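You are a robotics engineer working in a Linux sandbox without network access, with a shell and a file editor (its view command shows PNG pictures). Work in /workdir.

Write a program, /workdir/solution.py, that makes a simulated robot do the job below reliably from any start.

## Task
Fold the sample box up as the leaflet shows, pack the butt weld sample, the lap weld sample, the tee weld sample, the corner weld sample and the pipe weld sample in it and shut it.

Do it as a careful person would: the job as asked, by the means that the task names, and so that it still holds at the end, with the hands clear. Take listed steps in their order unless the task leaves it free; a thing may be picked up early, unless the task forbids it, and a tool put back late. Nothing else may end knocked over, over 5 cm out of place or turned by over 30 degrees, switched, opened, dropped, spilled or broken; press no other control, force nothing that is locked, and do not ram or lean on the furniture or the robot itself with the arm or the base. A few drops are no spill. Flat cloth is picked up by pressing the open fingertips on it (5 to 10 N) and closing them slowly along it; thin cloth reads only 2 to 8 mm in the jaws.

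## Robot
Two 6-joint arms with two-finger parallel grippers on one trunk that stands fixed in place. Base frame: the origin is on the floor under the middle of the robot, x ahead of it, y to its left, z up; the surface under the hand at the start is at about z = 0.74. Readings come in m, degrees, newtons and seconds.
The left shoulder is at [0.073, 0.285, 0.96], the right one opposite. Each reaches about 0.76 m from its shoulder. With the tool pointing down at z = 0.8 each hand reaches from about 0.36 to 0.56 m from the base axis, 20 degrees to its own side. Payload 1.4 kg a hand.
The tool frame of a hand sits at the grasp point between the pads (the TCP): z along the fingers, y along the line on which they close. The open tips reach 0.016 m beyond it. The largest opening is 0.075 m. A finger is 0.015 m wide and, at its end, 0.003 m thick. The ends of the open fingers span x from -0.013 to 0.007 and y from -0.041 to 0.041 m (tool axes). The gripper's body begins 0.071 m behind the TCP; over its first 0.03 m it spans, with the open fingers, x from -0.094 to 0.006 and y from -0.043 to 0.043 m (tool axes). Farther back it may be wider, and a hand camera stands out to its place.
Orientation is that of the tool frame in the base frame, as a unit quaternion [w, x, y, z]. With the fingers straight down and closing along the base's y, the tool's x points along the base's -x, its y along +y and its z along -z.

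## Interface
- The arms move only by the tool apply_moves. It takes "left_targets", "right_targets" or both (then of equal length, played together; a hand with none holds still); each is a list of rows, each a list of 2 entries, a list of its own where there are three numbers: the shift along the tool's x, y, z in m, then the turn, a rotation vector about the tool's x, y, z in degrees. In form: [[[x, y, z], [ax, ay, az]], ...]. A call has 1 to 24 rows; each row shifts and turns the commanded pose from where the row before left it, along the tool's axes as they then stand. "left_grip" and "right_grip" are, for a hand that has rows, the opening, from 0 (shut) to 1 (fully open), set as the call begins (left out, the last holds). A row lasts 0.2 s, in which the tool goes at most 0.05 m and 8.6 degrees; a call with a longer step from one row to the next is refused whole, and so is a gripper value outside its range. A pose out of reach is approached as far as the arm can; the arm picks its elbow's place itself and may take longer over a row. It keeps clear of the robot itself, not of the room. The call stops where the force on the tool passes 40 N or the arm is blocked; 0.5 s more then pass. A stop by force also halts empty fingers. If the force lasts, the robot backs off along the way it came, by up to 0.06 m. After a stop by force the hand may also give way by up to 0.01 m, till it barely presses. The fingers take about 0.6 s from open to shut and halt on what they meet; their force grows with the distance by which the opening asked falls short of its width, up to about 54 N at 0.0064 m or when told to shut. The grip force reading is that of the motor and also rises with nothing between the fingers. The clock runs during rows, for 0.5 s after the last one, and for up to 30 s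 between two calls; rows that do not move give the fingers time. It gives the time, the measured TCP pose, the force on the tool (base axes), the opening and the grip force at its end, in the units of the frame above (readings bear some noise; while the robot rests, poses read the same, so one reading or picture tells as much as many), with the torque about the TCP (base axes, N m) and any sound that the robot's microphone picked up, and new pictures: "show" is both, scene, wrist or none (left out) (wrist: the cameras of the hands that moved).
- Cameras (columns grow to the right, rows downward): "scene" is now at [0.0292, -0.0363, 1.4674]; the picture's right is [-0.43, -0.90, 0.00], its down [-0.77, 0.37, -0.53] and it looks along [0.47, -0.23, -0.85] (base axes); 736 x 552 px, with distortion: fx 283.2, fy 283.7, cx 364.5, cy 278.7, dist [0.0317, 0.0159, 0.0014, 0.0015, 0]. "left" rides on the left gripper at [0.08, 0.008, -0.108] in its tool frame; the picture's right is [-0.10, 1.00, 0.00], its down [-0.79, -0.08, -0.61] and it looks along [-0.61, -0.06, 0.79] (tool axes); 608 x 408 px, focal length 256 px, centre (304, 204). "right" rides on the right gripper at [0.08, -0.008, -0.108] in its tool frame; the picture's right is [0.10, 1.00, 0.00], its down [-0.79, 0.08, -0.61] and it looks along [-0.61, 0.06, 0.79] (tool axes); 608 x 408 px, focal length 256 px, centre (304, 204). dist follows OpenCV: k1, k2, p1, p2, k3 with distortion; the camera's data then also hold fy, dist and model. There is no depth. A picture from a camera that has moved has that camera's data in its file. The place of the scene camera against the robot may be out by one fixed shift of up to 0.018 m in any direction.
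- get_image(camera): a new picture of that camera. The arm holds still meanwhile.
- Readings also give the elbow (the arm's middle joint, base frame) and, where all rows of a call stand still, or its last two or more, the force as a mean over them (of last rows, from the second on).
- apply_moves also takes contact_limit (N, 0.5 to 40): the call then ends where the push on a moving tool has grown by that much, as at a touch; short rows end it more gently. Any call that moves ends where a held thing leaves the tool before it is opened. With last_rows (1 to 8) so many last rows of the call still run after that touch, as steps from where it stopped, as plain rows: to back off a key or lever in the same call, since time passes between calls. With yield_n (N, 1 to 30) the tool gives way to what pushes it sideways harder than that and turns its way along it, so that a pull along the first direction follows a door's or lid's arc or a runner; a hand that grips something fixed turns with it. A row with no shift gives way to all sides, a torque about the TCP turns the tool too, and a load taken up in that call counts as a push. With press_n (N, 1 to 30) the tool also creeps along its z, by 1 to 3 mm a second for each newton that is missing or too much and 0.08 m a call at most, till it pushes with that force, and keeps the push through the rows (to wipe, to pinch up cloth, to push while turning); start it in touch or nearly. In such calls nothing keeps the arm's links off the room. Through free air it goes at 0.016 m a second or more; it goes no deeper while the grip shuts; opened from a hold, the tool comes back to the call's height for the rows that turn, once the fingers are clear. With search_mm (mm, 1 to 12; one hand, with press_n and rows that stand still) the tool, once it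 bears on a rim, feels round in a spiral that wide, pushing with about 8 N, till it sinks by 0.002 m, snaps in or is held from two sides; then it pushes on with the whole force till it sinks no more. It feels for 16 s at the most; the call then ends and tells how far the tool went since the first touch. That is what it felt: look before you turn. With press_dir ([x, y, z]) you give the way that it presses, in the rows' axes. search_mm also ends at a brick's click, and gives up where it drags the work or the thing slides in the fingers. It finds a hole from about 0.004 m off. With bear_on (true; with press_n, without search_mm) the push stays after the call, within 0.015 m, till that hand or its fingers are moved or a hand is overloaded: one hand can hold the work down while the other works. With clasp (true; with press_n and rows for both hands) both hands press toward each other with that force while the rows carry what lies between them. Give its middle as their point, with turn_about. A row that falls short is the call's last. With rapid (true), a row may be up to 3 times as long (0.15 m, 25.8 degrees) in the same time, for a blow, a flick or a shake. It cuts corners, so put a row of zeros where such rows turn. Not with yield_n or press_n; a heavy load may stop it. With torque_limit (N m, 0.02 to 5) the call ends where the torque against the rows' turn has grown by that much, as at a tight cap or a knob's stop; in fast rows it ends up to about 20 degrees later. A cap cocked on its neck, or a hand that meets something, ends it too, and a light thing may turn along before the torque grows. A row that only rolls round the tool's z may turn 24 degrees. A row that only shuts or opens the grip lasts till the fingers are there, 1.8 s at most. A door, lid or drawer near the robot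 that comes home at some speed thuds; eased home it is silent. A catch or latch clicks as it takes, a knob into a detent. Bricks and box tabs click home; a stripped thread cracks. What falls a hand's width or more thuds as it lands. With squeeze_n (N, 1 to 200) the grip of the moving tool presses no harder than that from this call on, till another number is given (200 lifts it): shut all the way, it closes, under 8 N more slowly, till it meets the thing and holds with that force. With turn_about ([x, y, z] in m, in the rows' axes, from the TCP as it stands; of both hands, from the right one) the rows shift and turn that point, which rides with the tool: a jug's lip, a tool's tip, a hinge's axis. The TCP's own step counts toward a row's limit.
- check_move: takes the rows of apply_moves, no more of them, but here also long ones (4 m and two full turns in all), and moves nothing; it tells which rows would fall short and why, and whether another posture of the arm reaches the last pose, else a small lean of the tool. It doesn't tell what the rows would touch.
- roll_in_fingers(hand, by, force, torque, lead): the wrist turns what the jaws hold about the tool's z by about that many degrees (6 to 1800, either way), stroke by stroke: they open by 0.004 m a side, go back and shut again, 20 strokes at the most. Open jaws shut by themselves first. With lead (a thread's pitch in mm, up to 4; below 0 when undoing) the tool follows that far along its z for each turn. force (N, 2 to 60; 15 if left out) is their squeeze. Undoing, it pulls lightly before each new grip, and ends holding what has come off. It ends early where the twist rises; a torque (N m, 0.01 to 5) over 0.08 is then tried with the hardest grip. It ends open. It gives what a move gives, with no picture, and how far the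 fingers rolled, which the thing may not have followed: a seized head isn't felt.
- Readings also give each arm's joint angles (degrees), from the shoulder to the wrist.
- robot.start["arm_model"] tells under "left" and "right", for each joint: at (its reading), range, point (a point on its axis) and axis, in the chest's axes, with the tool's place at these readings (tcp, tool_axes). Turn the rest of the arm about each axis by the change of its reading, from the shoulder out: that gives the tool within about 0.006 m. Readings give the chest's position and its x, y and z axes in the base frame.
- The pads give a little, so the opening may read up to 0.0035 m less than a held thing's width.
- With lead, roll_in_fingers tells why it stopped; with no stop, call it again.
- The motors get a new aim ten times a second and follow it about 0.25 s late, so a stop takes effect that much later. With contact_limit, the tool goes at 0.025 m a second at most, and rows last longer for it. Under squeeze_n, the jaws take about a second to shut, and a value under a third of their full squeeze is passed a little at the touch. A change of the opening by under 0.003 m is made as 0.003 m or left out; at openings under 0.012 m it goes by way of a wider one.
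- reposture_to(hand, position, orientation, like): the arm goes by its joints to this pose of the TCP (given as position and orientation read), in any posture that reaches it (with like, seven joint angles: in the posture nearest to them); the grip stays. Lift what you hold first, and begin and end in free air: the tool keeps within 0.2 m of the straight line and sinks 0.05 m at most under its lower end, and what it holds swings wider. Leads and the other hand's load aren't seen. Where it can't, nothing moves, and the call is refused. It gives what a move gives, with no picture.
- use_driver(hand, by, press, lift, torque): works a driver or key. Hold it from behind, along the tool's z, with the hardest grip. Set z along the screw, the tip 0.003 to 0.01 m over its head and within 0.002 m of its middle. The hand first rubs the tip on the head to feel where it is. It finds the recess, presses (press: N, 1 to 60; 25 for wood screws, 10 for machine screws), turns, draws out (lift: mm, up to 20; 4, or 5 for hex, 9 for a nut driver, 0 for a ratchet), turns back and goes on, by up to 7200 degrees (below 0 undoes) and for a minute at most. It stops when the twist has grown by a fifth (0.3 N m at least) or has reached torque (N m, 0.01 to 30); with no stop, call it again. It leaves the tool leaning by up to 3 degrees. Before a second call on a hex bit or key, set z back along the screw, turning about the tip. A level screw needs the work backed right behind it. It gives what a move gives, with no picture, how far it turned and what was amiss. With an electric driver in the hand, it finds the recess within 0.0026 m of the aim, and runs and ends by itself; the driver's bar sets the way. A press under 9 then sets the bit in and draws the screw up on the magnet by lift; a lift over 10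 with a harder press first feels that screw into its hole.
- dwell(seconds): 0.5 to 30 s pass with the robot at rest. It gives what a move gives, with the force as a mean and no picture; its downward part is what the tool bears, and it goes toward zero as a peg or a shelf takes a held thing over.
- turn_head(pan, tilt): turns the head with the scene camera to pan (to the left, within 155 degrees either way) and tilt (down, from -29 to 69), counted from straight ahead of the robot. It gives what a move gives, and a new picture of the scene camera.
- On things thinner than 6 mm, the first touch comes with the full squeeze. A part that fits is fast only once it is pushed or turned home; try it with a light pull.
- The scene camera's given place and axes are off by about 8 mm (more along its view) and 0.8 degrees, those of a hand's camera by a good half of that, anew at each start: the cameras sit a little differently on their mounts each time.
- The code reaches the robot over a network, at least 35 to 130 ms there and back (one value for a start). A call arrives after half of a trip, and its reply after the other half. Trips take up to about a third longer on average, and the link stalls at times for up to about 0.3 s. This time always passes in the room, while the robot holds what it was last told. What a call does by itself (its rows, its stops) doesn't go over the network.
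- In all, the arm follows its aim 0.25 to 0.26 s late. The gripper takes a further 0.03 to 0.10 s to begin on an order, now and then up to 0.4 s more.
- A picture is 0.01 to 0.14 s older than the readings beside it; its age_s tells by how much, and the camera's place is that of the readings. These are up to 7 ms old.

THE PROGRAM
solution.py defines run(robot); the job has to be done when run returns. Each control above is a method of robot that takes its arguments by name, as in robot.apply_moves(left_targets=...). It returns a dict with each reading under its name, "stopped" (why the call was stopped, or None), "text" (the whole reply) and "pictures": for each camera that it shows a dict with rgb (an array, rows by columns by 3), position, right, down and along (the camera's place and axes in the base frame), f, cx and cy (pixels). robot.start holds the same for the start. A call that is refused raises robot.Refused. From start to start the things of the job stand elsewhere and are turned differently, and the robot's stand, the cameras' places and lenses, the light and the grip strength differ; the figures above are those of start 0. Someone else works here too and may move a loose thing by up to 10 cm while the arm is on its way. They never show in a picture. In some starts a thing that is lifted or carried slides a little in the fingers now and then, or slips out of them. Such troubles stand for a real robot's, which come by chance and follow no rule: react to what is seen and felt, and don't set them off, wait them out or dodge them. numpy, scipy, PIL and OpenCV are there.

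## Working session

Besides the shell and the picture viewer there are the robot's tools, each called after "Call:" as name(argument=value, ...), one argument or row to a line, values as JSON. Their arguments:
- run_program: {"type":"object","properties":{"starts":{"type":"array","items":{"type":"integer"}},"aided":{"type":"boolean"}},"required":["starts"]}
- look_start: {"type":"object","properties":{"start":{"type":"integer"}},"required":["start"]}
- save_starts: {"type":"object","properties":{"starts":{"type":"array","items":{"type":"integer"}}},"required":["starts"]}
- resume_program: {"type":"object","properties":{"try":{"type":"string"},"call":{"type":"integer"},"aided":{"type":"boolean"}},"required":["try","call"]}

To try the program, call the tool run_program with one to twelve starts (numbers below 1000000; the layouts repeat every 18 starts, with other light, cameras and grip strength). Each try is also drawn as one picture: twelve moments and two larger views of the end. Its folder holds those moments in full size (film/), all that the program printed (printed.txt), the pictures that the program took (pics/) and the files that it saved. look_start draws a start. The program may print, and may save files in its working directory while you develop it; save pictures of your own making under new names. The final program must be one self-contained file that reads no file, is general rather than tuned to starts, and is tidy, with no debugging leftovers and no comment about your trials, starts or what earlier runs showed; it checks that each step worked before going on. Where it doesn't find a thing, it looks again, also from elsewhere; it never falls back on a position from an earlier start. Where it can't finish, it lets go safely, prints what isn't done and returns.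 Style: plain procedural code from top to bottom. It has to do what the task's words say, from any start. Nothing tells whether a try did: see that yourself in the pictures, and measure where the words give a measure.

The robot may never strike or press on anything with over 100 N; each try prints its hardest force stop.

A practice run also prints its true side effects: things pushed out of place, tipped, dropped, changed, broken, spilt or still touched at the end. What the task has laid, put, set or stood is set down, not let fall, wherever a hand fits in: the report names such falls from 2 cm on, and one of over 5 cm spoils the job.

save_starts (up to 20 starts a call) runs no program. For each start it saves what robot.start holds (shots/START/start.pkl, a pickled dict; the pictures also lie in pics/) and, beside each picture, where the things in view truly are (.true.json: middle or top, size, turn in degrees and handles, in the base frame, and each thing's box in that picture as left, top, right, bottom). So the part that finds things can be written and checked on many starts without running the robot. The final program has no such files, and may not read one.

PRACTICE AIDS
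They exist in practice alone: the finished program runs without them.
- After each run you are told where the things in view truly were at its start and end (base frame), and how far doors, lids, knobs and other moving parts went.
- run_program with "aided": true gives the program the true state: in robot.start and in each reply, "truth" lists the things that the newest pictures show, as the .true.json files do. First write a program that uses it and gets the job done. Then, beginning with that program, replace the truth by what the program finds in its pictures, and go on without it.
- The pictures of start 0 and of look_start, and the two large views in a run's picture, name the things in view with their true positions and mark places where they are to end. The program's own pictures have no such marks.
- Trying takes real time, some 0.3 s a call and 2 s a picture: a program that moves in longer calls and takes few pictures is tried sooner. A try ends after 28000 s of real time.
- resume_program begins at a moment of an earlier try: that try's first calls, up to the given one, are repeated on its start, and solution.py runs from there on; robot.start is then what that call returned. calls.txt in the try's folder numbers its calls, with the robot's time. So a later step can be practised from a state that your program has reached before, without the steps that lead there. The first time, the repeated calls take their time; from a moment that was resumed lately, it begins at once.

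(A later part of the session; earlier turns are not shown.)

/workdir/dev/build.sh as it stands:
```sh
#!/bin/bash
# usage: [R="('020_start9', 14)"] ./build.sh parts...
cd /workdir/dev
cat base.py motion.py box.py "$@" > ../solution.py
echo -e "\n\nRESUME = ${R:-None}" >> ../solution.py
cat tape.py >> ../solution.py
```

```bash
cd /workdir/src; ls -la; wc -l *.py; cat build.sh p.sh; cat a_base.py b_motion.py c_box.py
```

```text
total 160
drwxr-xr-x  2 agent agent  4096 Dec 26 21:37 .
drwxr-xr-x 10 agent agent  4096 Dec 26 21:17 ..
-rw-r--r--  1 agent agent  5547 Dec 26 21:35 a_base.py
-rw-r--r--  1 agent agent  5048 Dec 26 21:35 b_motion.py
-rwxr-xr-x  1 agent agent   243 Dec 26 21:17 build.sh
-rw-r--r--  1 agent agent  2792 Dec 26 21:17 c_box.py
-rw-r--r--  1 agent agent 13632 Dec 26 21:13 d_see.py
-rw-r--r--  1 agent agent  5382 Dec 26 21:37 dev.py
-rw-r--r--  1 agent agent  6205 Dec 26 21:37 e_calibrate.py
-rw-r--r--  1 agent agent  6576 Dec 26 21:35 f_samples.py
-rw-r--r--  1 agent agent  8812 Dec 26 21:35 g_pick.py
-rw-r--r--  1 agent agent  6161 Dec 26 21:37 h_track.py
-rw-r--r--  1 agent agent 16695 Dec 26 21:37 i_fold.py
-rw-r--r--  1 agent agent  2289 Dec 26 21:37 j_pack.py
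-rwxr-xr-x  1 agent agent   228 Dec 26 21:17 p.sh
-rw-r--r--  1 agent agent   509 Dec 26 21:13 t1.py
-rw-r--r--  1 agent agent  1454 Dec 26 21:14 t2.py
-rw-r--r--  1 agent agent  1387 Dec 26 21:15 t3.py
-rw-r--r--  1 agent agent  1276 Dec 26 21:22 t4.py
-rw-r--r--  1 agent agent  1149 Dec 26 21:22 t5.py
-rw-r--r--  1 agent agent  1033 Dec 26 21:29 t6.py
-rw-r--r--  1 agent agent  1348 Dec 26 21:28 t7.py
-rw-r--r--  1 agent agent  2045 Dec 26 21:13 w.py
-rw-r--r--  1 agent agent  1223 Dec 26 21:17 x1.py
-rw-r--r--  1 agent agent   360 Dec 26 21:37 x2.py
  145 a_base.py
  119 b_motion.py
   60 c_box.py
  227 d_see.py
  137 dev.py
  103 e_calibrate.py
  112 f_samples.py
  161 g_pick.py
  144 h_track.py
  364 i_fold.py
   54 j_pack.py
    9 t1.py
   18 t2.py
   22 t3.py
   17 t4.py
   19 t5.py
   15 t6.py
   14 t7.py
   37 w.py
   27 x1.py
   17 x2.py
 1821 total
#!/bin/bash
# usage: [R="('020_start9', 14)"] ./build.sh extra parts...
cd /workdir/src
cat [a-n]_*.py "$@" > ../solution.py
echo -e "\n\nRESUME = ${R:-None}" >> ../solution.py
cat dev.py >> ../solution.py
python3 -m py_compile ../solution.py
#!/bin/bash
# last run's output for all its starts
n=$(ls /workdir/runs | tail -1 | cut -d_ -f1)
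for d in /workdir/runs/${n}_*; do echo "== $(basename $d)"; grep -E "${2:-.}" $d/printed.txt | tail -${1:-200} | cut -c1-240; done
import numpy as np
import cv2
from scipy.ndimage import gaussian_filter1d, map_coordinates, maximum_filter1d
from scipy.optimize import least_squares
from scipy.spatial.distance import cdist
from scipy.spatial.transform import Rotation as Rot

np.set_printoptions(precision=4, suppress=True, linewidth=200)
HANDS = ("left", "right")
S = {}
UP = np.array([0.0, 0.0, 1.0])
TABLE = 0.74
CARD = 0.0026


def unit(v):
    v = np.asarray(v, float)
    return v / np.linalg.norm(v)


def rot(axis, deg):
    return cv2.Rodrigues(unit(axis) * np.radians(deg))[0]


def sd(deg):
    return np.sin(np.radians(deg))


def cd(deg):
    return np.cos(np.radians(deg))


def axes(z, x):
    z = unit(z)
    x = unit(np.asarray(x, float) - z * np.dot(x, z))
    return np.column_stack([x, np.cross(z, x), z])


def read_pose(r, hand):
    w, x, y, z = r[hand + "_orientation"]
    return np.array(r[hand + "_position"], float), Rot.from_quat([x, y, z, w]).as_matrix()


def joints_for(hand, p, R):
    """Joint angles (base, shoulder, elbow, pitch, yaw, roll) for a pose."""
    w = np.asarray(p) - 0.1663 * R[:, 2] - 0.044 * R[:, 0] - [0.06, 0.3 if hand == "left" else -0.3, 0.96]
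    a = np.arctan2(w[1], w[0])
    M = rot(UP, -np.degrees(a)) @ R
    yaw = np.arcsin(np.clip(M[1, 2], -1, 1))
    pitch = np.arctan2(-M[2, 2], M[0, 2])
    if pitch < -np.pi / 2:
        pitch += 2 * np.pi
    N = (rot([0, 1, 0], np.degrees(pitch)) @ rot(UP, np.degrees(yaw))).T @ M
    roll = np.arctan2(N[1, 0], -N[2, 0])
    r = np.hypot(w[0], w[1]) - 0.02 - 0.074 * np.cos(pitch)
    h = w[2] + 0.074 * np.sin(pitch)
    l1, l2 = 0.264, np.hypot(0.245, 0.06)
    c = (r * r + h * h - l1 * l1 - l2 * l2) / (2 * l1 * l2)
    bend = np.arccos(np.clip(c, -1, 1))
    shoulder = np.arctan2(r, h) - np.arctan2(l2 * np.sin(bend), l1 + l2 * np.cos(bend))
    elbow = bend + np.arctan2(0.06, 0.245)
    return np.degrees([a, shoulder, elbow, pitch - shoulder - elbow + np.pi / 2, yaw, roll])


def margin(hand, p, R):
    q = joints_for(hand, p, R)
    return min(118 - q[1], q[1] + 88, 175 - q[2], q[2] - 20, 88 - abs(q[3]), 88 - abs(q[4]), 118 - abs(q[5]))


def ray(cam, px):
    px = np.asarray(px, float).reshape(-1, 2)
    K = np.array([[cam["f"], 0, cam["cx"]], [0, cam.get("fy", cam["f"]), cam["cy"]], [0, 0, 1.0]])
    n = cv2.undistortPoints(px.reshape(-1, 1, 2), K, np.asarray(cam.get("dist", np.zeros(5)), float)).reshape(-1, 2)
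    return n[:, :1] * cam["right"] + n[:, 1:] * cam["down"] + cam["along"]


def on_plane(cam, px, z):
    d = ray(cam, px)
    return cam["position"] + d * ((z - cam["position"][2]) / d[:, 2:])


def project(cam, pts):
    q = (np.asarray(pts, float).reshape(-1, 3) - cam["position"]) @ np.column_stack([cam["right"], cam["down"], cam["along"]])
    z = np.maximum(q[:, 2], 1e-3)
    x, y = q[:, 0] / z, q[:, 1] / z
    if "dist" in cam:
        k1, k2, p1, p2, k3 = cam["dist"]
        r2 = x * x + y * y
        g = 1 + r2 * (k1 + r2 * (k2 + r2 * k3))
        x, y = x * g + 2 * p1 * x * y + p2 * (r2 + 2 * x * x), y * g + p1 * (r2 + 2 * y * y) + 2 * p2 * x * y
    return np.column_stack([cam["cx"] + cam["f"] * x, cam["cy"] + cam.get("fy", cam["f"]) * y])


def chain(hand, q):
    """Pose of the TCP and the 6 x 6 Jacobian (per radian) at these joint angles."""
    p, R = np.array([0.06, 0.3 if hand == "left" else -0.3, 0.96]), np.eye(3)
    steps = [([0, 0, 0], UP, q[0]), ([0.02, 0, 0], [0, 1, 0], q[1]), ([0, 0, 0.264], [0, 1, 0], q[2] - 90),
             ([0.245, 0, 0.06], [0, 1, 0], q[3]), ([0.074, 0, 0], UP, q[4]), ([0, 0, 0], [1, 0, 0], q[5])]
    joints = []
    for shift, axis, angle in steps:
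        p = p + R @ shift
        joints.append((p, R @ axis))
        R = R @ rot(axis, angle)
    p = p + R @ [0.1663, 0, -0.044]
    origins, spins = np.array(joints).transpose(1, 0, 2)
    J = np.hstack([np.cross(spins, p - origins), spins]).T
    return p, R @ np.array([[0, 0, 1.0], [0, 1, 0], [-1, 0, 0]]), J


# An arm's errors: joint offsets (deg), sag (deg per N m), shift (m), camera shift (m), camera turn (deg).
ARM_USUAL = np.r_[0, -0.8, 1.0, 0, 0, 0, 0, 0.5, 0, 0.95, 1.35, 0, np.zeros(9)]
ARM_SPREAD = np.r_[0.7, 0.7, 0.7, 3, 3, 2, 0.01, 0.15, 0.15, 0.5, 0.5, 0.01, 0.008, 0.005, 0.004, [0.004] * 3, [0.4] * 3]


def joint_errors(hand, q, errors):
    _, R, J = chain(hand, q)
    weight = -7.0 * UP
    load = J.T @ np.r_[weight, np.cross(R @ [-0.035, 0, -0.1], weight)] - [0, 2.4, 1.9, 0, 0, 0]
    return errors[:6] + errors[6:12] * load


def true_pose(hand, reply=None, errors=None):
    errors = S["errors"][hand] if errors is None else errors
    q = joints_for(hand, *read_pose(reply or S["last"], hand))
    p, R, _ = chain(hand, q + joint_errors(hand, q, errors))
    return p + errors[12:15], R


def joints_to_read(hand, p, R):
    """What the joints read when the tool truly is at p, R."""
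    q = joints_for(hand, p - S["errors"][hand][12:15], R)
    return q - joint_errors(hand, q, S["errors"][hand])


def camera_on(hand, picture, p, R, errors):
    side = 1 if hand == "left" else -1
    look = axes([-0.609, -0.06 * side, 0.791], [-0.098 * side, 0.995, 0])
    look = R @ cv2.Rodrigues(np.radians(errors[18:21]))[0] @ look
    place = p + R @ (np.array([0.08, 0.008 * side, -0.108]) + errors[15:18])
    return dict(picture, position=place, right=look[:, 0], down=look[:, 1], along=look[:, 2])


def hand_camera(hand, reply, errors=None):
    errors = S["errors"][hand] if errors is None else errors
    return camera_on(hand, reply["pictures"][hand], *true_pose(hand, reply, errors), errors)


STIFFNESS = np.array([1.4, 1.4, 1.4, 0.19, 0.19, 0.19])
STICTION = np.array([0.38, 1.08, 0.8, 0.6, 0.6, 0.58])
TIP = np.array([0.0, 0.0, 0.016])
NO_FORCE = np.zeros(6)


def begin(robot):
    S["robot"] = robot
    S["last"] = robot.start
    S["errors"] = {hand: ARM_USUAL for hand in HANDS}
    S["opening"] = {hand: 0.075 for hand in HANDS}
    S.update(angles={}, clicks=0, samples=[], packed=[], scene_fix=(np.eye(3), np.zeros(3)), wood=False, plate=False)
    for key in ("cmd", "aim", "lead", "balance", "bias"):
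        S[key] = {}
    for hand in HANDS:
        resync(hand)


def resync(hand):
    p, R = read_pose(S["last"], hand)
    S["cmd"][hand] = (p, R)
    S["aim"][hand] = (*true_pose(hand), NO_FORCE)
    S["balance"][hand] = joints_for(hand, p, R)
    S["lead"][hand] = np.zeros(6)
    S["bias"][hand] = np.zeros(6)


def full(pose):
    return np.asarray(pose[0], float), pose[1], np.asarray(pose[2], float) if len(pose) > 2 else NO_FORCE


def between(a, b, n):
    a, b = full(a), full(b)
    turn = Rot.from_matrix(a[1].T @ b[1]).as_rotvec()
    return [(a[0] + (b[0] - a[0]) * s, a[1] @ Rot.from_rotvec(turn * s).as_matrix(), a[2] + (b[2] - a[2]) * s)
            for s in np.arange(1, n + 1) / n]


def rows_needed(a, b, step, turn):
    angle = np.degrees(Rot.from_matrix(a[1].T @ b[1]).magnitude())
    return max(1, int(np.ceil(max(np.linalg.norm(b[0] - a[0]) / step, angle / turn))))


def body_overlap(p, R, opening):
    """How far the hand has to move ahead to keep clear of the robot's own platform."""
    half = max(opening / 2 + 0.026, 0.047)
    corners = [[x, y * side, z] for side in (-1, 1) for x, y, z in (
        (0.006, opening / 2 + 0.026, -0.055), (-0.094, opening / 2 + 0.026, -0.055), (0.006, half, -0.075), (-0.094, half, -0.075),
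        (0.006, 0.047, -0.095), (-0.094, 0.047, -0.095), (0.098, 0.024, -0.092), (0.006, opening / 2, 0.016))]
    x, _, z = (p + np.array(corners) @ R.T).T
    return max(0, np.where(z < 0.875, 0.15 + np.sqrt(np.maximum(0.015 ** 2 - np.maximum(z - 0.86, 0) ** 2, 0)) - x, 0).max())


def command_for(hand, p, R, force):
    """The pose to command so that the soft, sticky joints bring the tool to p, R, pushing with force at its tip."""
    q = joints_to_read(hand, p, R)
    J = chain(hand, q)[2]
    balance = q + J.T @ force / STIFFNESS + S["bias"][hand]
    S["lead"][hand] = np.clip(S["lead"][hand] + (balance - S["balance"][hand]) / 0.12, -1, 1)
    S["balance"][hand] = balance
    p, R, _ = chain(hand, balance + STICTION * S["lead"][hand])
    return p + [body_overlap(p, R, S["opening"][hand]), 0, 0], R


def play(tracks, grips=None, rest=2, **extra):
    """Play lists of aims, one per row, for one or both hands."""
    poses = {h: [] for h in tracks}
    for h in tracks:
        S["opening"][h] = max(S["last"][h + "_width"], 0.075 * (grips or {}).get(h, 0))
    now = dict(S["cmd"])
    for k in range(max(len(t) for t in tracks.values())):
        to = {h: command_for(h, *t[min(k, len(t) - 1)]) for h, t in tracks.items()}
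        n = max(rows_needed(now[h], to[h], 0.048, 8.4) for h in tracks)
        for h in tracks:
            poses[h] += between(now[h], to[h], n)
        now.update(to)
    for h in tracks:
        poses[h] += poses[h][-1:] * rest
        S["aim"][h] = tracks[h][-1]
    n = max(len(t) for t in poses.values())
    for first in range(0, n, 24):
        args = dict(extra)
        if first + 24 < n:
            args.pop("show", None)
        for hand, track in poses.items():
            rows = []
            for p, R, _ in track[first:first + 24]:
                p0, R0 = S["cmd"][hand]
                rows.append([(R0.T @ (p - p0)).tolist(), np.degrees(Rot.from_matrix(R0.T @ R).as_rotvec()).tolist()])
                S["cmd"][hand] = (p, R)
            args[hand + "_targets"] = rows
            if grips and hand in grips and first == 0:
                args[hand + "_grip"] = float(grips[hand])
        S["last"] = r = S["robot"].apply_moves(**args)
        S["clicks"] += r.get("heard", "").count("click")
        if r["stopped"] or "out of reach" in r["text"]:
            for hand in tracks:
                resync(hand)
            raise RuntimeError(r["stopped"] or "a pose was out of reach")
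    return r


def go(left=None, right=None, grips=None, step=0.035, turn=7.0, **extra):
    goals = {h: [g] if isinstance(g, tuple) else g for h, g in (("left", left), ("right", right)) if g is not None}
    tracks = {h: [] for h in goals}
    now = {h: S["aim"][h] for h in goals}
    for k in range(max(len(g) for g in goals.values())):
        to = {h: full(g[min(k, len(g) - 1)]) for h, g in goals.items()}
        n = max(max(rows_needed(now[h], to[h], step, turn), int(np.linalg.norm(to[h][2][:3] - now[h][2][:3]) / 3)) for h in goals)
        for h in goals:
            tracks[h] += between(now[h], to[h], n)
        now = to
    return play(tracks, grips, **extra)


DOWN = axes([0, 0, -1], [-1, 0, 0])
PARK = {"left": (np.array([0.27, 0.36, 0.95]), DOWN), "right": (np.array([0.27, -0.33, 0.95]), DOWN)}


# The blank's panels in mm: parent, a point on the crease, the way out from it, and the outline.
# u runs away from the robot, v from the lid to the front wall; the base's middle is the origin.
def oblong(u, v0, v1):
    return [(-u, v0), (u, v0), (u, v1), (-u, v1)]


PANELS = {
    "base": (None, (0, 0), (0, 1), oblong(91.4, -74, 74)),
    "front wall": ("base", (0, 74), (0, 1), oblong(92.2, 74, 127.1)),
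    "wall top": ("front wall", (0, 127.1), (0, 1), oblong(88, 127.1, 134)),
    "inner wall": ("wall top", (0, 134), (0, 1), oblong(88, 134, 185.5)),
    "back wall": ("base", (0, -74), (0, -1), oblong(92.2, -127.1, -74)),
    "lid": ("back wall", (0, -127.1), (0, -1), oblong(87, -265.1, -127.1)),
    "flap": ("lid", (0, -265.1), (0, -1), [(-83, -265.1), (-70, -309.3), (70, -309.3), (83, -265.1)])}
for name, m in (("far", 1), ("near", -1)):
    PANELS[name + " side"] = ("base", (91.4 * m, 0), (m, 0), [(91.4 * m, -70.6), (144.8 * m, -70.6), (144.8 * m, 70.6), (91.4 * m, 70.6)])
    PANELS[name + " wing"] = ("lid", (87 * m, -212), (m, 0), [(u * m, v) for u, v in (
        (87, -134), (104, -142), (118, -158), (131.3, -184), (131.3, -243), (87, -260))])
    for end, n in (("front", 1), ("back", -1)):
        PANELS[f"{name} {end} ear"] = (name + " side", (118 * m, 70.6 * n), (0, n), [(u * m, v * n) for u, v in (
            (94.6, 70.6), (142.8, 70.6), (142.8, 111), (132, 129.4), (94.6, 129.4))])


def crease(name):
    """A point on the panel's crease and the way out from it, on the flat blank."""
    return np.r_[np.array(PANELS[name][1]) / 1000, CARD / 2], np.r_[PANELS[name][2], 0.0]


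def folded(name, angles):
    """Turn and shift that take points of the flat blank to where this panel stands at these crease angles."""
    if name == "base":
        return np.eye(3), np.zeros(3)
    R, t = folded(PANELS[name][0], angles)
    point, out = crease(name)
    turn = rot(np.cross(out, UP), angles.get(name, 0))
    return R @ turn, t + R @ (point - turn @ point)


def outline(name, angles):
    R, t = folded(name, angles)
    flat = np.array(PANELS[name][3]) / 1000
    return np.column_stack([flat, np.full(len(flat), CARD / 2)]) @ R.T + t


def at(tip, z, x, force=(0, 0, 0), point=TIP):
    """An aim for the tool from the place of its tip, its axes and its push, all in the box's frame."""
    origin, B = S["frame"]
    R, F = B @ axes(z, x), B @ np.asarray(force, float)
    return origin + B @ np.asarray(tip, float) - R @ point, R, np.r_[F, np.cross(R @ point, F)]


def frame_of(place):
    """Origin and axes of the box's frame from its x, y and yaw."""
    return np.array([place[0], place[1], TABLE]), rot(UP, place[2])


def place_of(frame):
    return np.array([frame[0][0], frame[0][1], np.degrees(np.arctan2(frame[1][1, 0], frame[1][0, 0]))])
```

```bash
cd /workdir/src; cat d_see.py e_calibrate.py
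```

```text
# The cut edges of each panel on the flat blank (mm), with the card to their left.
CUTS = {
    "front wall": [[(92.2, 76), (92.2, 126)], [(-92.2, 126), (-92.2, 76)]],
    "back wall": [[(92.2, -126), (92.2, -76)], [(-92.2, -76), (-92.2, -126)]],
    "inner wall": [[(88, 137), (88, 181)], [(-88, 181), (-88, 137)], [(30, 183), (-30, 183)], [(65, 185.2), (36, 185.2)], [(-36, 185.2), (-65, 185.2)]],
    "flap": [[(-82, -269), (-70, -309.3), (70, -309.3), (82, -269)]]}
for name, (parent, point, out, corners) in PANELS.items():
    if name.startswith(("far", "near")):
        line = corners[1:3] if "side" in name else corners + corners[:1] if "ear" in name[4:] else corners
        line = line[1:] if "ear" in name[4:] else line
        CUTS[name] = [line if cv2.contourArea(np.float32(corners), True) > 0 else line[::-1]]
SLOTS = [[(35, 66.4), (66, 66.4)], [(-35, 66.4), (-66, 66.4)]]
CUT, FOLD, SLOT, RIM, BAND = range(5)


def list_marks():
    """Points every 6 mm along all cuts, creases and slots: their panel, place, way across the line, and kind."""
    lines = [(name, line, CUT) for name in CUTS for line in CUTS[name]] + [("base", line, SLOT) for line in SLOTS]
    for name, (parent, point, out, corners) in PANELS.items():
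        if parent:
            lines.append((name, [c for c in corners if abs(np.dot(np.subtract(c, point), out)) < 0.1], FOLD))
    marks = []
    for name, line, kind in lines:
        line = np.column_stack([np.array(line) / 1000, np.full(len(line), CARD / 2)])
        for a, b in zip(line, line[1:]):
            n = max(1, int(np.linalg.norm(b - a) / 0.006))
            marks += [(list(PANELS).index(name), a + (b - a) * s, np.cross(unit(b - a), UP), kind) for s in (np.arange(n) + 0.5) / n]
    return [np.array(column) for column in zip(*marks)]


MARK_PANEL, MARK_POINT, MARK_ACROSS, MARK_KIND = list_marks()
PARENT = np.array([list(PANELS).index(parent or "base") for parent, *_ in PANELS.values()])


def stance(frame, angles):
    """Turn and shift of every panel in the base frame."""
    R, t = (np.array(column) for column in zip(*(folded(name, angles) for name in PANELS)))
    return frame[1] @ R, frame[0] + t @ frame[1].T


def placed(panels, panel, points):
    return np.einsum("nij,nj->ni", panels[0][panel], points) + panels[1][panel]


def marks_in_view(eye, frame, angles):
    """The marks that no panel hides from the eye: panel, place on the flat blank, way along, look, and width (m)."""
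    R, t = panels = stance(frame, angles)
    P = placed(panels, MARK_PANEL, MARK_POINT)
    sight = eye - P
    e = sight / np.linalg.norm(sight, axis=1)[:, None]
    across, face, parent_face = np.einsum("nij,nj->ni", R[MARK_PANEL], MARK_ACROSS), R[MARK_PANEL, :, 2], R[PARENT[MARK_PANEL], :, 2]
    inner, facing = (face * e).sum(1), (across * e).sum(1)
    bend = np.array([angles.get(name, 0) for name in PANELS])[MARK_PANEL]
    look = np.select([(MARK_KIND == CUT) & (facing < 0.2), (MARK_KIND == FOLD) & (abs(bend) < 25)], [RIM, BAND], MARK_KIND)
    seen = np.where((look == BAND) | (look == SLOT), inner > 0.25, True)
    seen &= (look != BAND) | ~np.isin(MARK_PANEL, [list(PANELS).index(n) for n in ("wall top", "inner wall")])
    for k, (_, _, _, corners) in enumerate(PANELS.values()):
        start, way = (P - t[k]) @ R[k], sight @ R[k]
        s = (CARD / 2 - start[:, 2]) / np.where(abs(way[:, 2]) < 1e-9, 1e-9, way[:, 2])
        hit, corners = 1000 * (start + s[:, None] * way)[:, None, :2], np.array(corners, float)
        sides = np.roll(corners, -1, 0) - corners
        turns = sides[:, 0] * (hit - corners)[..., 1] - sides[:, 1] * (hit - corners)[..., 0]
        seen &= ~(((turns > 0).all(1) | (turns < 0).all(1)) & (s > 0.004) & (s < 1))
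    lift = np.where(look == CUT, 0, np.sign(inner))[:, None] * face + (look == FOLD)[:, None] * np.sign((parent_face * e).sum(1))[:, None] * parent_face
    points = MARK_POINT + np.einsum("nji,nj->ni", R[MARK_PANEL], lift) * CARD / 2
    width = np.choose(look, [CARD * facing, 0, 0.003 * abs(inner), 0, 0.005 * np.sqrt(1 - np.minimum(facing ** 2, 1))])
    return MARK_PANEL[seen], points[seen], np.cross(UP, MARK_ACROSS)[seen], look[seen], width[seen]


def prepare(picture):
    """Add the picture's log brightness, its tint (0 for grey, 0.42 for card, 0.53 for wood) and a mask of all other things."""
    if "log" not in picture:
        rgb = cv2.GaussianBlur(picture["rgb"].astype(np.float32), (0, 0), 0.8) + 4
        tint = np.log(rgb[..., 0] / rgb[..., 2])
        tint -= np.median(tint[tint < 0.33])
        other = cv2.morphologyEx(((tint < 0.22) | (tint > 0.9)).astype(np.uint8), cv2.MORPH_OPEN, np.ones((7, 7)))
        picture.update(log=np.log(picture["rgb"].astype(np.float32).mean(2) + 8), tint=tint, hidden=cv2.dilate(other, np.ones((5, 5))).astype(np.float32))
    return picture


def likeness(look, slope, curve):
    """How much a slope and a curvature of the log brightness resemble a mark of this look; below zero where they don't."""
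    dark, edge = np.maximum(curve, 0), abs(slope)
    return np.select([look == CUT, look == SLOT, look == BAND, look == RIM],
                     [2 * np.tanh(dark / 0.1) - 0.5, 2 * np.tanh(dark / 0.1) - 0.5, np.tanh(curve / 0.02) - 0.2, np.tanh((edge / 0.03) ** 2) - 0.3],
                     0.5 * np.tanh((edge / 0.03) ** 2) - 0.2)


def scan_marks(cam, frame, angles, reach, only=None):
    """Rate the picture across each visible mark, up to reach (m) to either side."""
    panel, points, along, look, width = marks_in_view(cam["position"], frame, angles)
    panels = stance(frame, angles)
    P = placed(panels, panel, points)
    depth = (P - cam["position"]) @ cam["along"]
    pixels = project(cam, P)
    tangent = project(cam, placed(panels, panel, points + 0.0016 * along)) - pixels
    outward = project(cam, placed(panels, panel, points + 0.0016 * np.cross(along, UP))) - pixels
    length, scale = np.linalg.norm(tangent, axis=1), cam["f"] / np.maximum(depth, 0.01)
    keep = (depth > 0.05) & (pixels > 0).all(1) & (pixels < cam["log"].shape[::-1]).all(1) & (length > 0.0005 * scale)
    if only is not None:
        keep &= np.isin(panel, [list(PANELS).index(name) for name in only])
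    panel, points, look, width, pixels, tangent, outward, length, scale = (a[keep] for a in (panel, points, look, width, pixels, tangent, outward, length, scale))
    normals = tangent[:, ::-1] * [1, -1] / length[:, None]
    normals *= np.where((normals * outward).sum(1) < 0, -1, 1)[:, None]
    step = np.maximum(0.4, 0.25 * width * scale)
    n = int(min(np.max(reach * scale / step, initial=0), 120)) + 8
    grid = pixels[:, None, None] + (normals * step[:, None])[:, None, None] * np.arange(-n, n + 1)[:, None, None] + tangent[:, None, None] * np.arange(-2, 3)[:, None]
    light, tint = (map_coordinates(cam[key], [grid[..., 1], grid[..., 0]], order=1, mode="nearest").mean(2) for key in ("log", "tint"))
    hidden = map_coordinates(cam["hidden"], [grid[..., 2, 1], grid[..., 2, 0]], order=0, cval=1)
    rating = likeness(look[:, None], 2 * gaussian_filter1d(light, 2, axis=1, order=1), 4 * gaussian_filter1d(light - light[:, n:n + 1], 2, axis=1, order=2))
    rating += 0.7 * (look == RIM)[:, None] * np.tanh(np.maximum(gaussian_filter1d(tint, 2, axis=1, order=1), 0) ** 2 / 0.009 ** 2)
    rating[gaussian_filter1d(hidden, 2, axis=1) > 0.1] = 0
    return dict(panel=panel, points=points, look=look, pixels=pixels, normals=normals, step=step, scale=scale, rating=rating,
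                offsets=np.arange(-n, n + 1) * step[:, None], clear=hidden[:, n] == 0)


def best_matches(scan, reach):
    """For each mark the best place within about reach (m): panel, point, pixel, the pixel's normal and a weight."""
    rating, window = scan["rating"], np.maximum(reach * scan["scale"], 1.2)[:, None]
    best = (rating * np.exp(-0.5 * (scan["offsets"] / window) ** 2) * (abs(scan["offsets"]) < 1.5 * window)).argmax(1).clip(1, rating.shape[1] - 2)
    rows = np.arange(len(best))
    before, peak, after = (rating[rows, best + k] for k in (-1, 0, 1))
    offset = scan["offsets"][rows, best] + scan["step"] * np.clip(0.5 * (before - after) / np.minimum(before - 2 * peak + after, -1e-6), -1, 1)
    good = (peak > 0.15) & scan["clear"]
    return [a[good] for a in (scan["panel"], scan["points"], scan["pixels"] + scan["normals"] * offset[:, None], scan["normals"], peak)]


def misses(cam, panels, match):
    return ((project(cam, placed(panels, match[0], match[1])) - match[2]) * match[3]).sum(1)


def softened(cam, panels, match, scale=1):
    miss = misses(cam, panels, match) / scale
    return np.sqrt(match[4]) * np.sign(miss) * np.sqrt(np.log1p(miss ** 2))


def nudged(frame, x):
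    """The frame shifted by x[:3] (m) and turned by x[3:6] (deg)."""
    return frame[0] + x[:3], cv2.Rodrigues(np.radians(x[3:6]))[0] @ frame[1]


def slide_to_fit(cam, frame, angles, shift, turn, only=None):
    """Try all shifts and turns on the table up to these, and give the frame that suits the picture best."""
    scan = scan_marks(cam, frame, angles, 1.4 * shift + 0.002 * turn, only)
    P = placed(stance(frame, angles), scan["panel"], scan["points"])
    moves = [[0.001, 0, 0], [0, 0.001, 0], np.cross(UP, P - frame[0]) * np.radians(1)]
    rates = np.array([((project(cam, P + move) - scan["pixels"]) * scan["normals"]).sum(1) / scan["step"] for move in moves], np.float32)
    rating = gaussian_filter1d(maximum_filter1d(scan["rating"], 5, axis=1), 1.5, axis=1)
    rating = np.pad(rating, [(0, 0), (1, 1)]).astype(np.float32)
    shifts, turns = np.arange(-1000 * shift, 1000 * shift + 0.1, 1.5), np.arange(-turn, turn + 0.1, 1)
    trials = np.stack(np.meshgrid(shifts, shifts, turns), -1).reshape(-1, 3).astype(np.float32)
    scores = np.concatenate([rating[np.arange(len(P)), np.clip(np.rint(part @ rates).astype(int) + rating.shape[1] // 2, 0, rating.shape[1] - 1)].sum(1)
                             for part in np.array_split(trials, 20)])
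    x, y, yaw = trials[np.argmax(scores - 3 * ((trials / [1000 * shift, 1000 * shift, turn]) ** 2).sum(1))]
    return nudged(frame, np.array([x / 1000, y / 1000, 0, 0, 0, yaw]))


def carried_by(name):
    """The panel and all that hang on it."""
    return [name] + [n for child in PANELS if PANELS[child][0] == name for n in carried_by(child)]


def swing_to_fit(cam, frame, angles, name, low, high):
    """The angle of this crease that suits the picture best."""
    def score(angle):
        scan = scan_marks(cam, frame, {**angles, name: angle}, 0.003, carried_by(name))
        near = np.exp(-0.5 * (scan["offsets"] / np.maximum(0.0025 * scan["scale"], 1.2)[:, None]) ** 2)
        return ((scan["rating"] + 0.5) * near - 0.5).max(1, initial=-0.5)[scan["clear"]].sum() if len(near) else 0
    return max(np.arange(low, high + 0.1, 2.5), key=score)


def refine(cam, frame, angles, spread, free, reaches):
    """Fit the frame and the free angles to the marks. Gives both, the spread of all that was fitted, and the last match."""
    spread = np.r_[spread, np.full(len(free), 6.0)]
    x = np.zeros(len(spread))

    def state(x):
        return nudged(frame, x), {**angles, **{name: angles.get(name, 0) + d for name, d in zip(free, x[6:])}}

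    for reach in reaches:
        match = best_matches(scan_marks(cam, *state(x), 1.5 * reach), reach)
        fit = least_squares(lambda y: np.r_[softened(cam, stance(*state(y)), match, max(1, 300 * reach)), y / spread], x, x_scale=spread, ftol=1e-3)
        x = fit.x
    return *state(x), np.sqrt(np.diag(np.linalg.inv(fit.jac.T @ fit.jac))), match


def agreement(cam, frame, angles, only=None):
    """The sum of the ratings right on the marks, and their mean."""
    scan = scan_marks(cam, frame, angles, 0.002, only)
    rating = np.where(abs(scan["offsets"]) <= np.maximum(0.001 * scan["scale"], 0.9)[:, None], scan["rating"], -1).max(1, initial=-1)[scan["clear"]]
    return rating.sum(), rating.sum() / (len(rating) + 5)


CELL, CORNER, CELLS = 0.003, np.array([-0.15, -0.9]), (400, 540)


def from_above(cam, image, z=TABLE):
    """The image laid out on a level plane: rows along x, columns along y."""
    cells = CORNER + CELL * np.indices(CELLS).reshape(2, -1).T
    pixels = project(cam, np.column_stack([cells, np.full(len(cells), z)])).reshape(*CELLS, 2).astype(np.float32)
    return cv2.remap(image, pixels, None, cv2.INTER_LINEAR)


def silhouette(eye, frame, angles):
    """What the box hides of the table from the eye, as a square of cells about the box's origin."""
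    mask = np.zeros((241, 241), np.float32)
    for name in PANELS:
        P = frame[0] + outline(name, angles) @ frame[1].T
        P = eye + (P - eye) * (eye[2] - TABLE) / (eye[2] - P[:, 2:])
        cv2.fillPoly(mask, [np.int32(16 * (120 + (P - frame[0])[:, 1::-1] / CELL))], 1, shift=4)
    return mask


def search_table(cam, angles):
    """The frame at which the box's dull silhouette stands out best from the wood."""
    tint, seen = from_above(cam, cam["tint"]), (from_above(cam, 1 - cam["hidden"]) > 0.99).astype(np.float32)
    local = cv2.GaussianBlur(tint * seen, (0, 0), 8) / (cv2.GaussianBlur(seen, (0, 0), 8) + 1e-3)
    contrast = np.clip(tint - local, -0.05, 0.05) * seen
    found = []
    for yaw in np.arange(-75, 76, 2.5):
        mask = silhouette(cam["position"], frame_of((0.33, 0.1, yaw)), angles)
        score = cv2.matchTemplate(contrast, cv2.GaussianBlur(mask, (0, 0), 5) - cv2.GaussianBlur(mask, (0, 0), 1), cv2.TM_CCORR)
        cell = np.unravel_index(score.argmax(), score.shape)
        found.append((score.max(), *(CORNER + CELL * (np.array(cell) + 120)), yaw))
    return frame_of(max(found)[1:])


# Poses from which each hand views the flat blank: the tip (mm from the blank's middle), the fingers' lean and the camera's side.
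SURVEY = {
    "left": [((0, 40, 190), (0, 0), (-1, 0)), ((0, 130, 100), (0, 0), (-1, 0)), ((0, 0, 100), (0, 0), (-1, 0)),
             ((-30, -50, 100), (0, -0.3), (-1, 0)), ((100, 0, 60), (0.1, 0), (0, 1)), ((100, 0, 60), (0.6, 0), (0, 1)),
             ((-60, 0, 60), (0, 0), (0, 1)), ((-70, 0, 60), (-0.5, -0.4), (0, 1)), ((0, 50, 60), (0, -0.6), (0, 1)),
             ((0, 50, 60), (0, -0.6), (-1, 0)), ((50, 100, 60), (0, 0), (-1, -0.6)), ((50, 0, 60), (0.6, 0), (-1, 0))],
    "right": [((0, -130, 190), (0, 0), (-1, 0)), ((0, -250, 100), (0, 0), (-1, 0)), ((0, -150, 100), (0, 0), (-1, 0)),
              ((-20, -50, 100), (0, 0.3), (-1, 0)), ((80, -200, 70), (0, 0), (0, -1)), ((100, -200, 70), (0.6, 0), (0, -1)),
              ((-50, -200, 70), (0, 0), (0, -1)), ((-50, -200, 70), (-0.3, 0.4), (0, -1)), ((0, -100, 70), (0, 0.6), (0, -1)),
              ((0, -60, 70), (0, 0.6), (-1, 0)), ((20, -220, 70), (0, 0), (-1, 0.2)), ((50, -200, 70), (0.6, 0), (-1, 0))]}


def match_blank(cam, first):
    """The marks of the flat blank in a picture whose camera's place is known only roughly, or None."""
    frame = search_table(cam, {}) if first else slide_to_fit(cam, S["frame"], {}, 0.018, 4)
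    frame, _, _, match = refine(cam, frame, {}, [0.02, 0.02, 0.015, 4, 4, 4], [], (0.012, 0.008)[:2 * first] + (0.006, 0.004, 0.003, 0.002, 0.0015))
    strength, mean = agreement(cam, frame, {})
    return match if strength > 50 and mean > 0.4 else None


def fingertip_pixels(hand, replies):
    """The open fingertips in the tool's frame, and where they show in the median of these pictures."""
    light = np.median([np.exp(r["pictures"][hand]["log"]) for r in replies], axis=0).astype(np.float32)
    cam = camera_on(hand, replies[0]["pictures"][hand], np.zeros(3), np.eye(3), ARM_USUAL)
    width = np.mean([r[hand + "_width"] for r in replies])
    tips = np.array([[0.005, side * (width / 2 + 0.0015), 0.016] for side in (-1, 1)])
    pixels = []
    for x, y in project(cam, tips).round().astype(int):
        patch = cv2.resize(light[y - 22:y + 32, x - 22:x + 22], None, fx=4, fy=4, interpolation=cv2.INTER_CUBIC)
        patch = cv2.GaussianBlur(patch, (0, 0), 2)
        labels = cv2.connectedComponents((patch < (np.median(patch[:20]) + np.percentile(patch[-30:], 15)) / 2).astype(np.uint8))[1]
        finger = labels == np.bincount(labels[-1][labels[-1] > 0], minlength=2).argmax()
        top = np.argmax(finger.sum(1) >= 8)
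        pixels.append([x - 22.4 + np.nonzero(finger[top + 4:top + 16])[1].mean() / 4, y - 22.5 + top / 4])
    return tips, np.array(pixels)


def fit_arms(views, tips, guess):
    """Fit the errors of the arms that have views, and the blank's place, which the scene camera put at guess."""
    spread = np.r_[0.01, 0.01, 0.6, np.tile(ARM_SPREAD, len(views))]

    def residuals(x):
        panels, parts = stance(frame_of(guess + x[:3]), {}), [x / spread]
        for hand, errors in zip(views, ARM_USUAL + x[3:].reshape(-1, 21)):
            parts += [0.2 * softened(hand_camera(hand, r, errors), panels, match) for r, match in views[hand]]
            if hand in tips:
                cam = camera_on(hand, views[hand][0][0]["pictures"][hand], np.zeros(3), np.eye(3), errors)
                parts.append((project(cam, tips[hand][0]) - tips[hand][1]).ravel() / 0.5)
        return np.concatenate(parts)

    x = np.concatenate([place_of(S["frame"]) - guess] + [S["errors"][hand] - ARM_USUAL for hand in views])
    x = least_squares(residuals, x, x_scale=spread, ftol=1e-5).x
    S["errors"].update(zip(views, ARM_USUAL + x[3:].reshape(-1, 21)))
    S["frame"] = frame_of(guess + x[:3])


def scene_camera(reply=None):
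    """A picture of the scene camera, with its place corrected."""
    cam, (R, t) = prepare((reply or S["robot"].get_image(camera="scene"))["pictures"]["scene"]), S["scene_fix"]
    return dict(cam, position=R @ cam["position"] + t, **{key: R @ cam[key] for key in ("right", "down", "along")})


def box_in_scene(cam, loose=1.0):
    """The box's frame as the scene camera sees it, or None; loose scales how far the camera's height and tilt may be out."""
    frame = slide_to_fit(cam, search_table(cam, S["angles"]), S["angles"], 0.009, 2)
    frame = refine(cam, frame, S["angles"], [0.02, 0.02, 0.012 * loose, 0.8 * loose, 0.8 * loose, 2], [], (0.005, 0.003, 0.002))[0]
    return frame if agreement(cam, frame, S["angles"])[1] > 0.3 else None


def survey(hand, guess):
    """View the flat blank from many postures, fitting the arm's errors on the way. Gives the replies that showed it well."""
    views, S["frame"] = [], frame_of(guess)
    for tip, lean, side in SURVEY[hand]:
        R = axes([*lean, -1], [*side, 0])
        aim = np.array([0.32, min(guess[1], 0.16), TABLE]) + np.array(tip) / 1000 - R @ TIP, R
        r = go(**{hand: aim}, grips={hand: 1}, show="wrist", rest=3)
        prepare(r["pictures"][hand])
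        match = match_blank(hand_camera(hand, r), not views)
        if match is not None:
            views.append((r, match))
            fit_arms({hand: views}, {}, guess)
    go(**{hand: [(aim[0] + 0.08 * UP, DOWN), PARK[hand]]})
    if len(views) < 8:
        raise RuntimeError("the blank was not seen well enough")
    return [(r, best_matches(scan_marks(hand_camera(hand, r), S["frame"], {}, 0.003), 0.0015)) for r, _ in views]


def calibrate():
    """Use the flat blank as a gauge for both arms and all three cameras."""
    before = box_in_scene(scene_camera())
    if before is None:
        raise RuntimeError("the blank was not found")
    views = {hand: survey(hand, place_of(before)) for hand in HANDS}
    after = box_in_scene(scene_camera())
    if after is None or (abs(place_of(after) - place_of(before)) > [0.004, 0.004, 1]).any():
        raise RuntimeError("the blank moved while it was measured")
    fit_arms(views, {hand: fingertip_pixels(hand, [r for r, _ in views[hand]]) for hand in HANDS}, place_of(after))
    turn = S["frame"][1] @ after[1].T
    S["scene_fix"] = turn, S["frame"][0] - turn @ after[0]
    for hand in HANDS:
        resync(hand)
```

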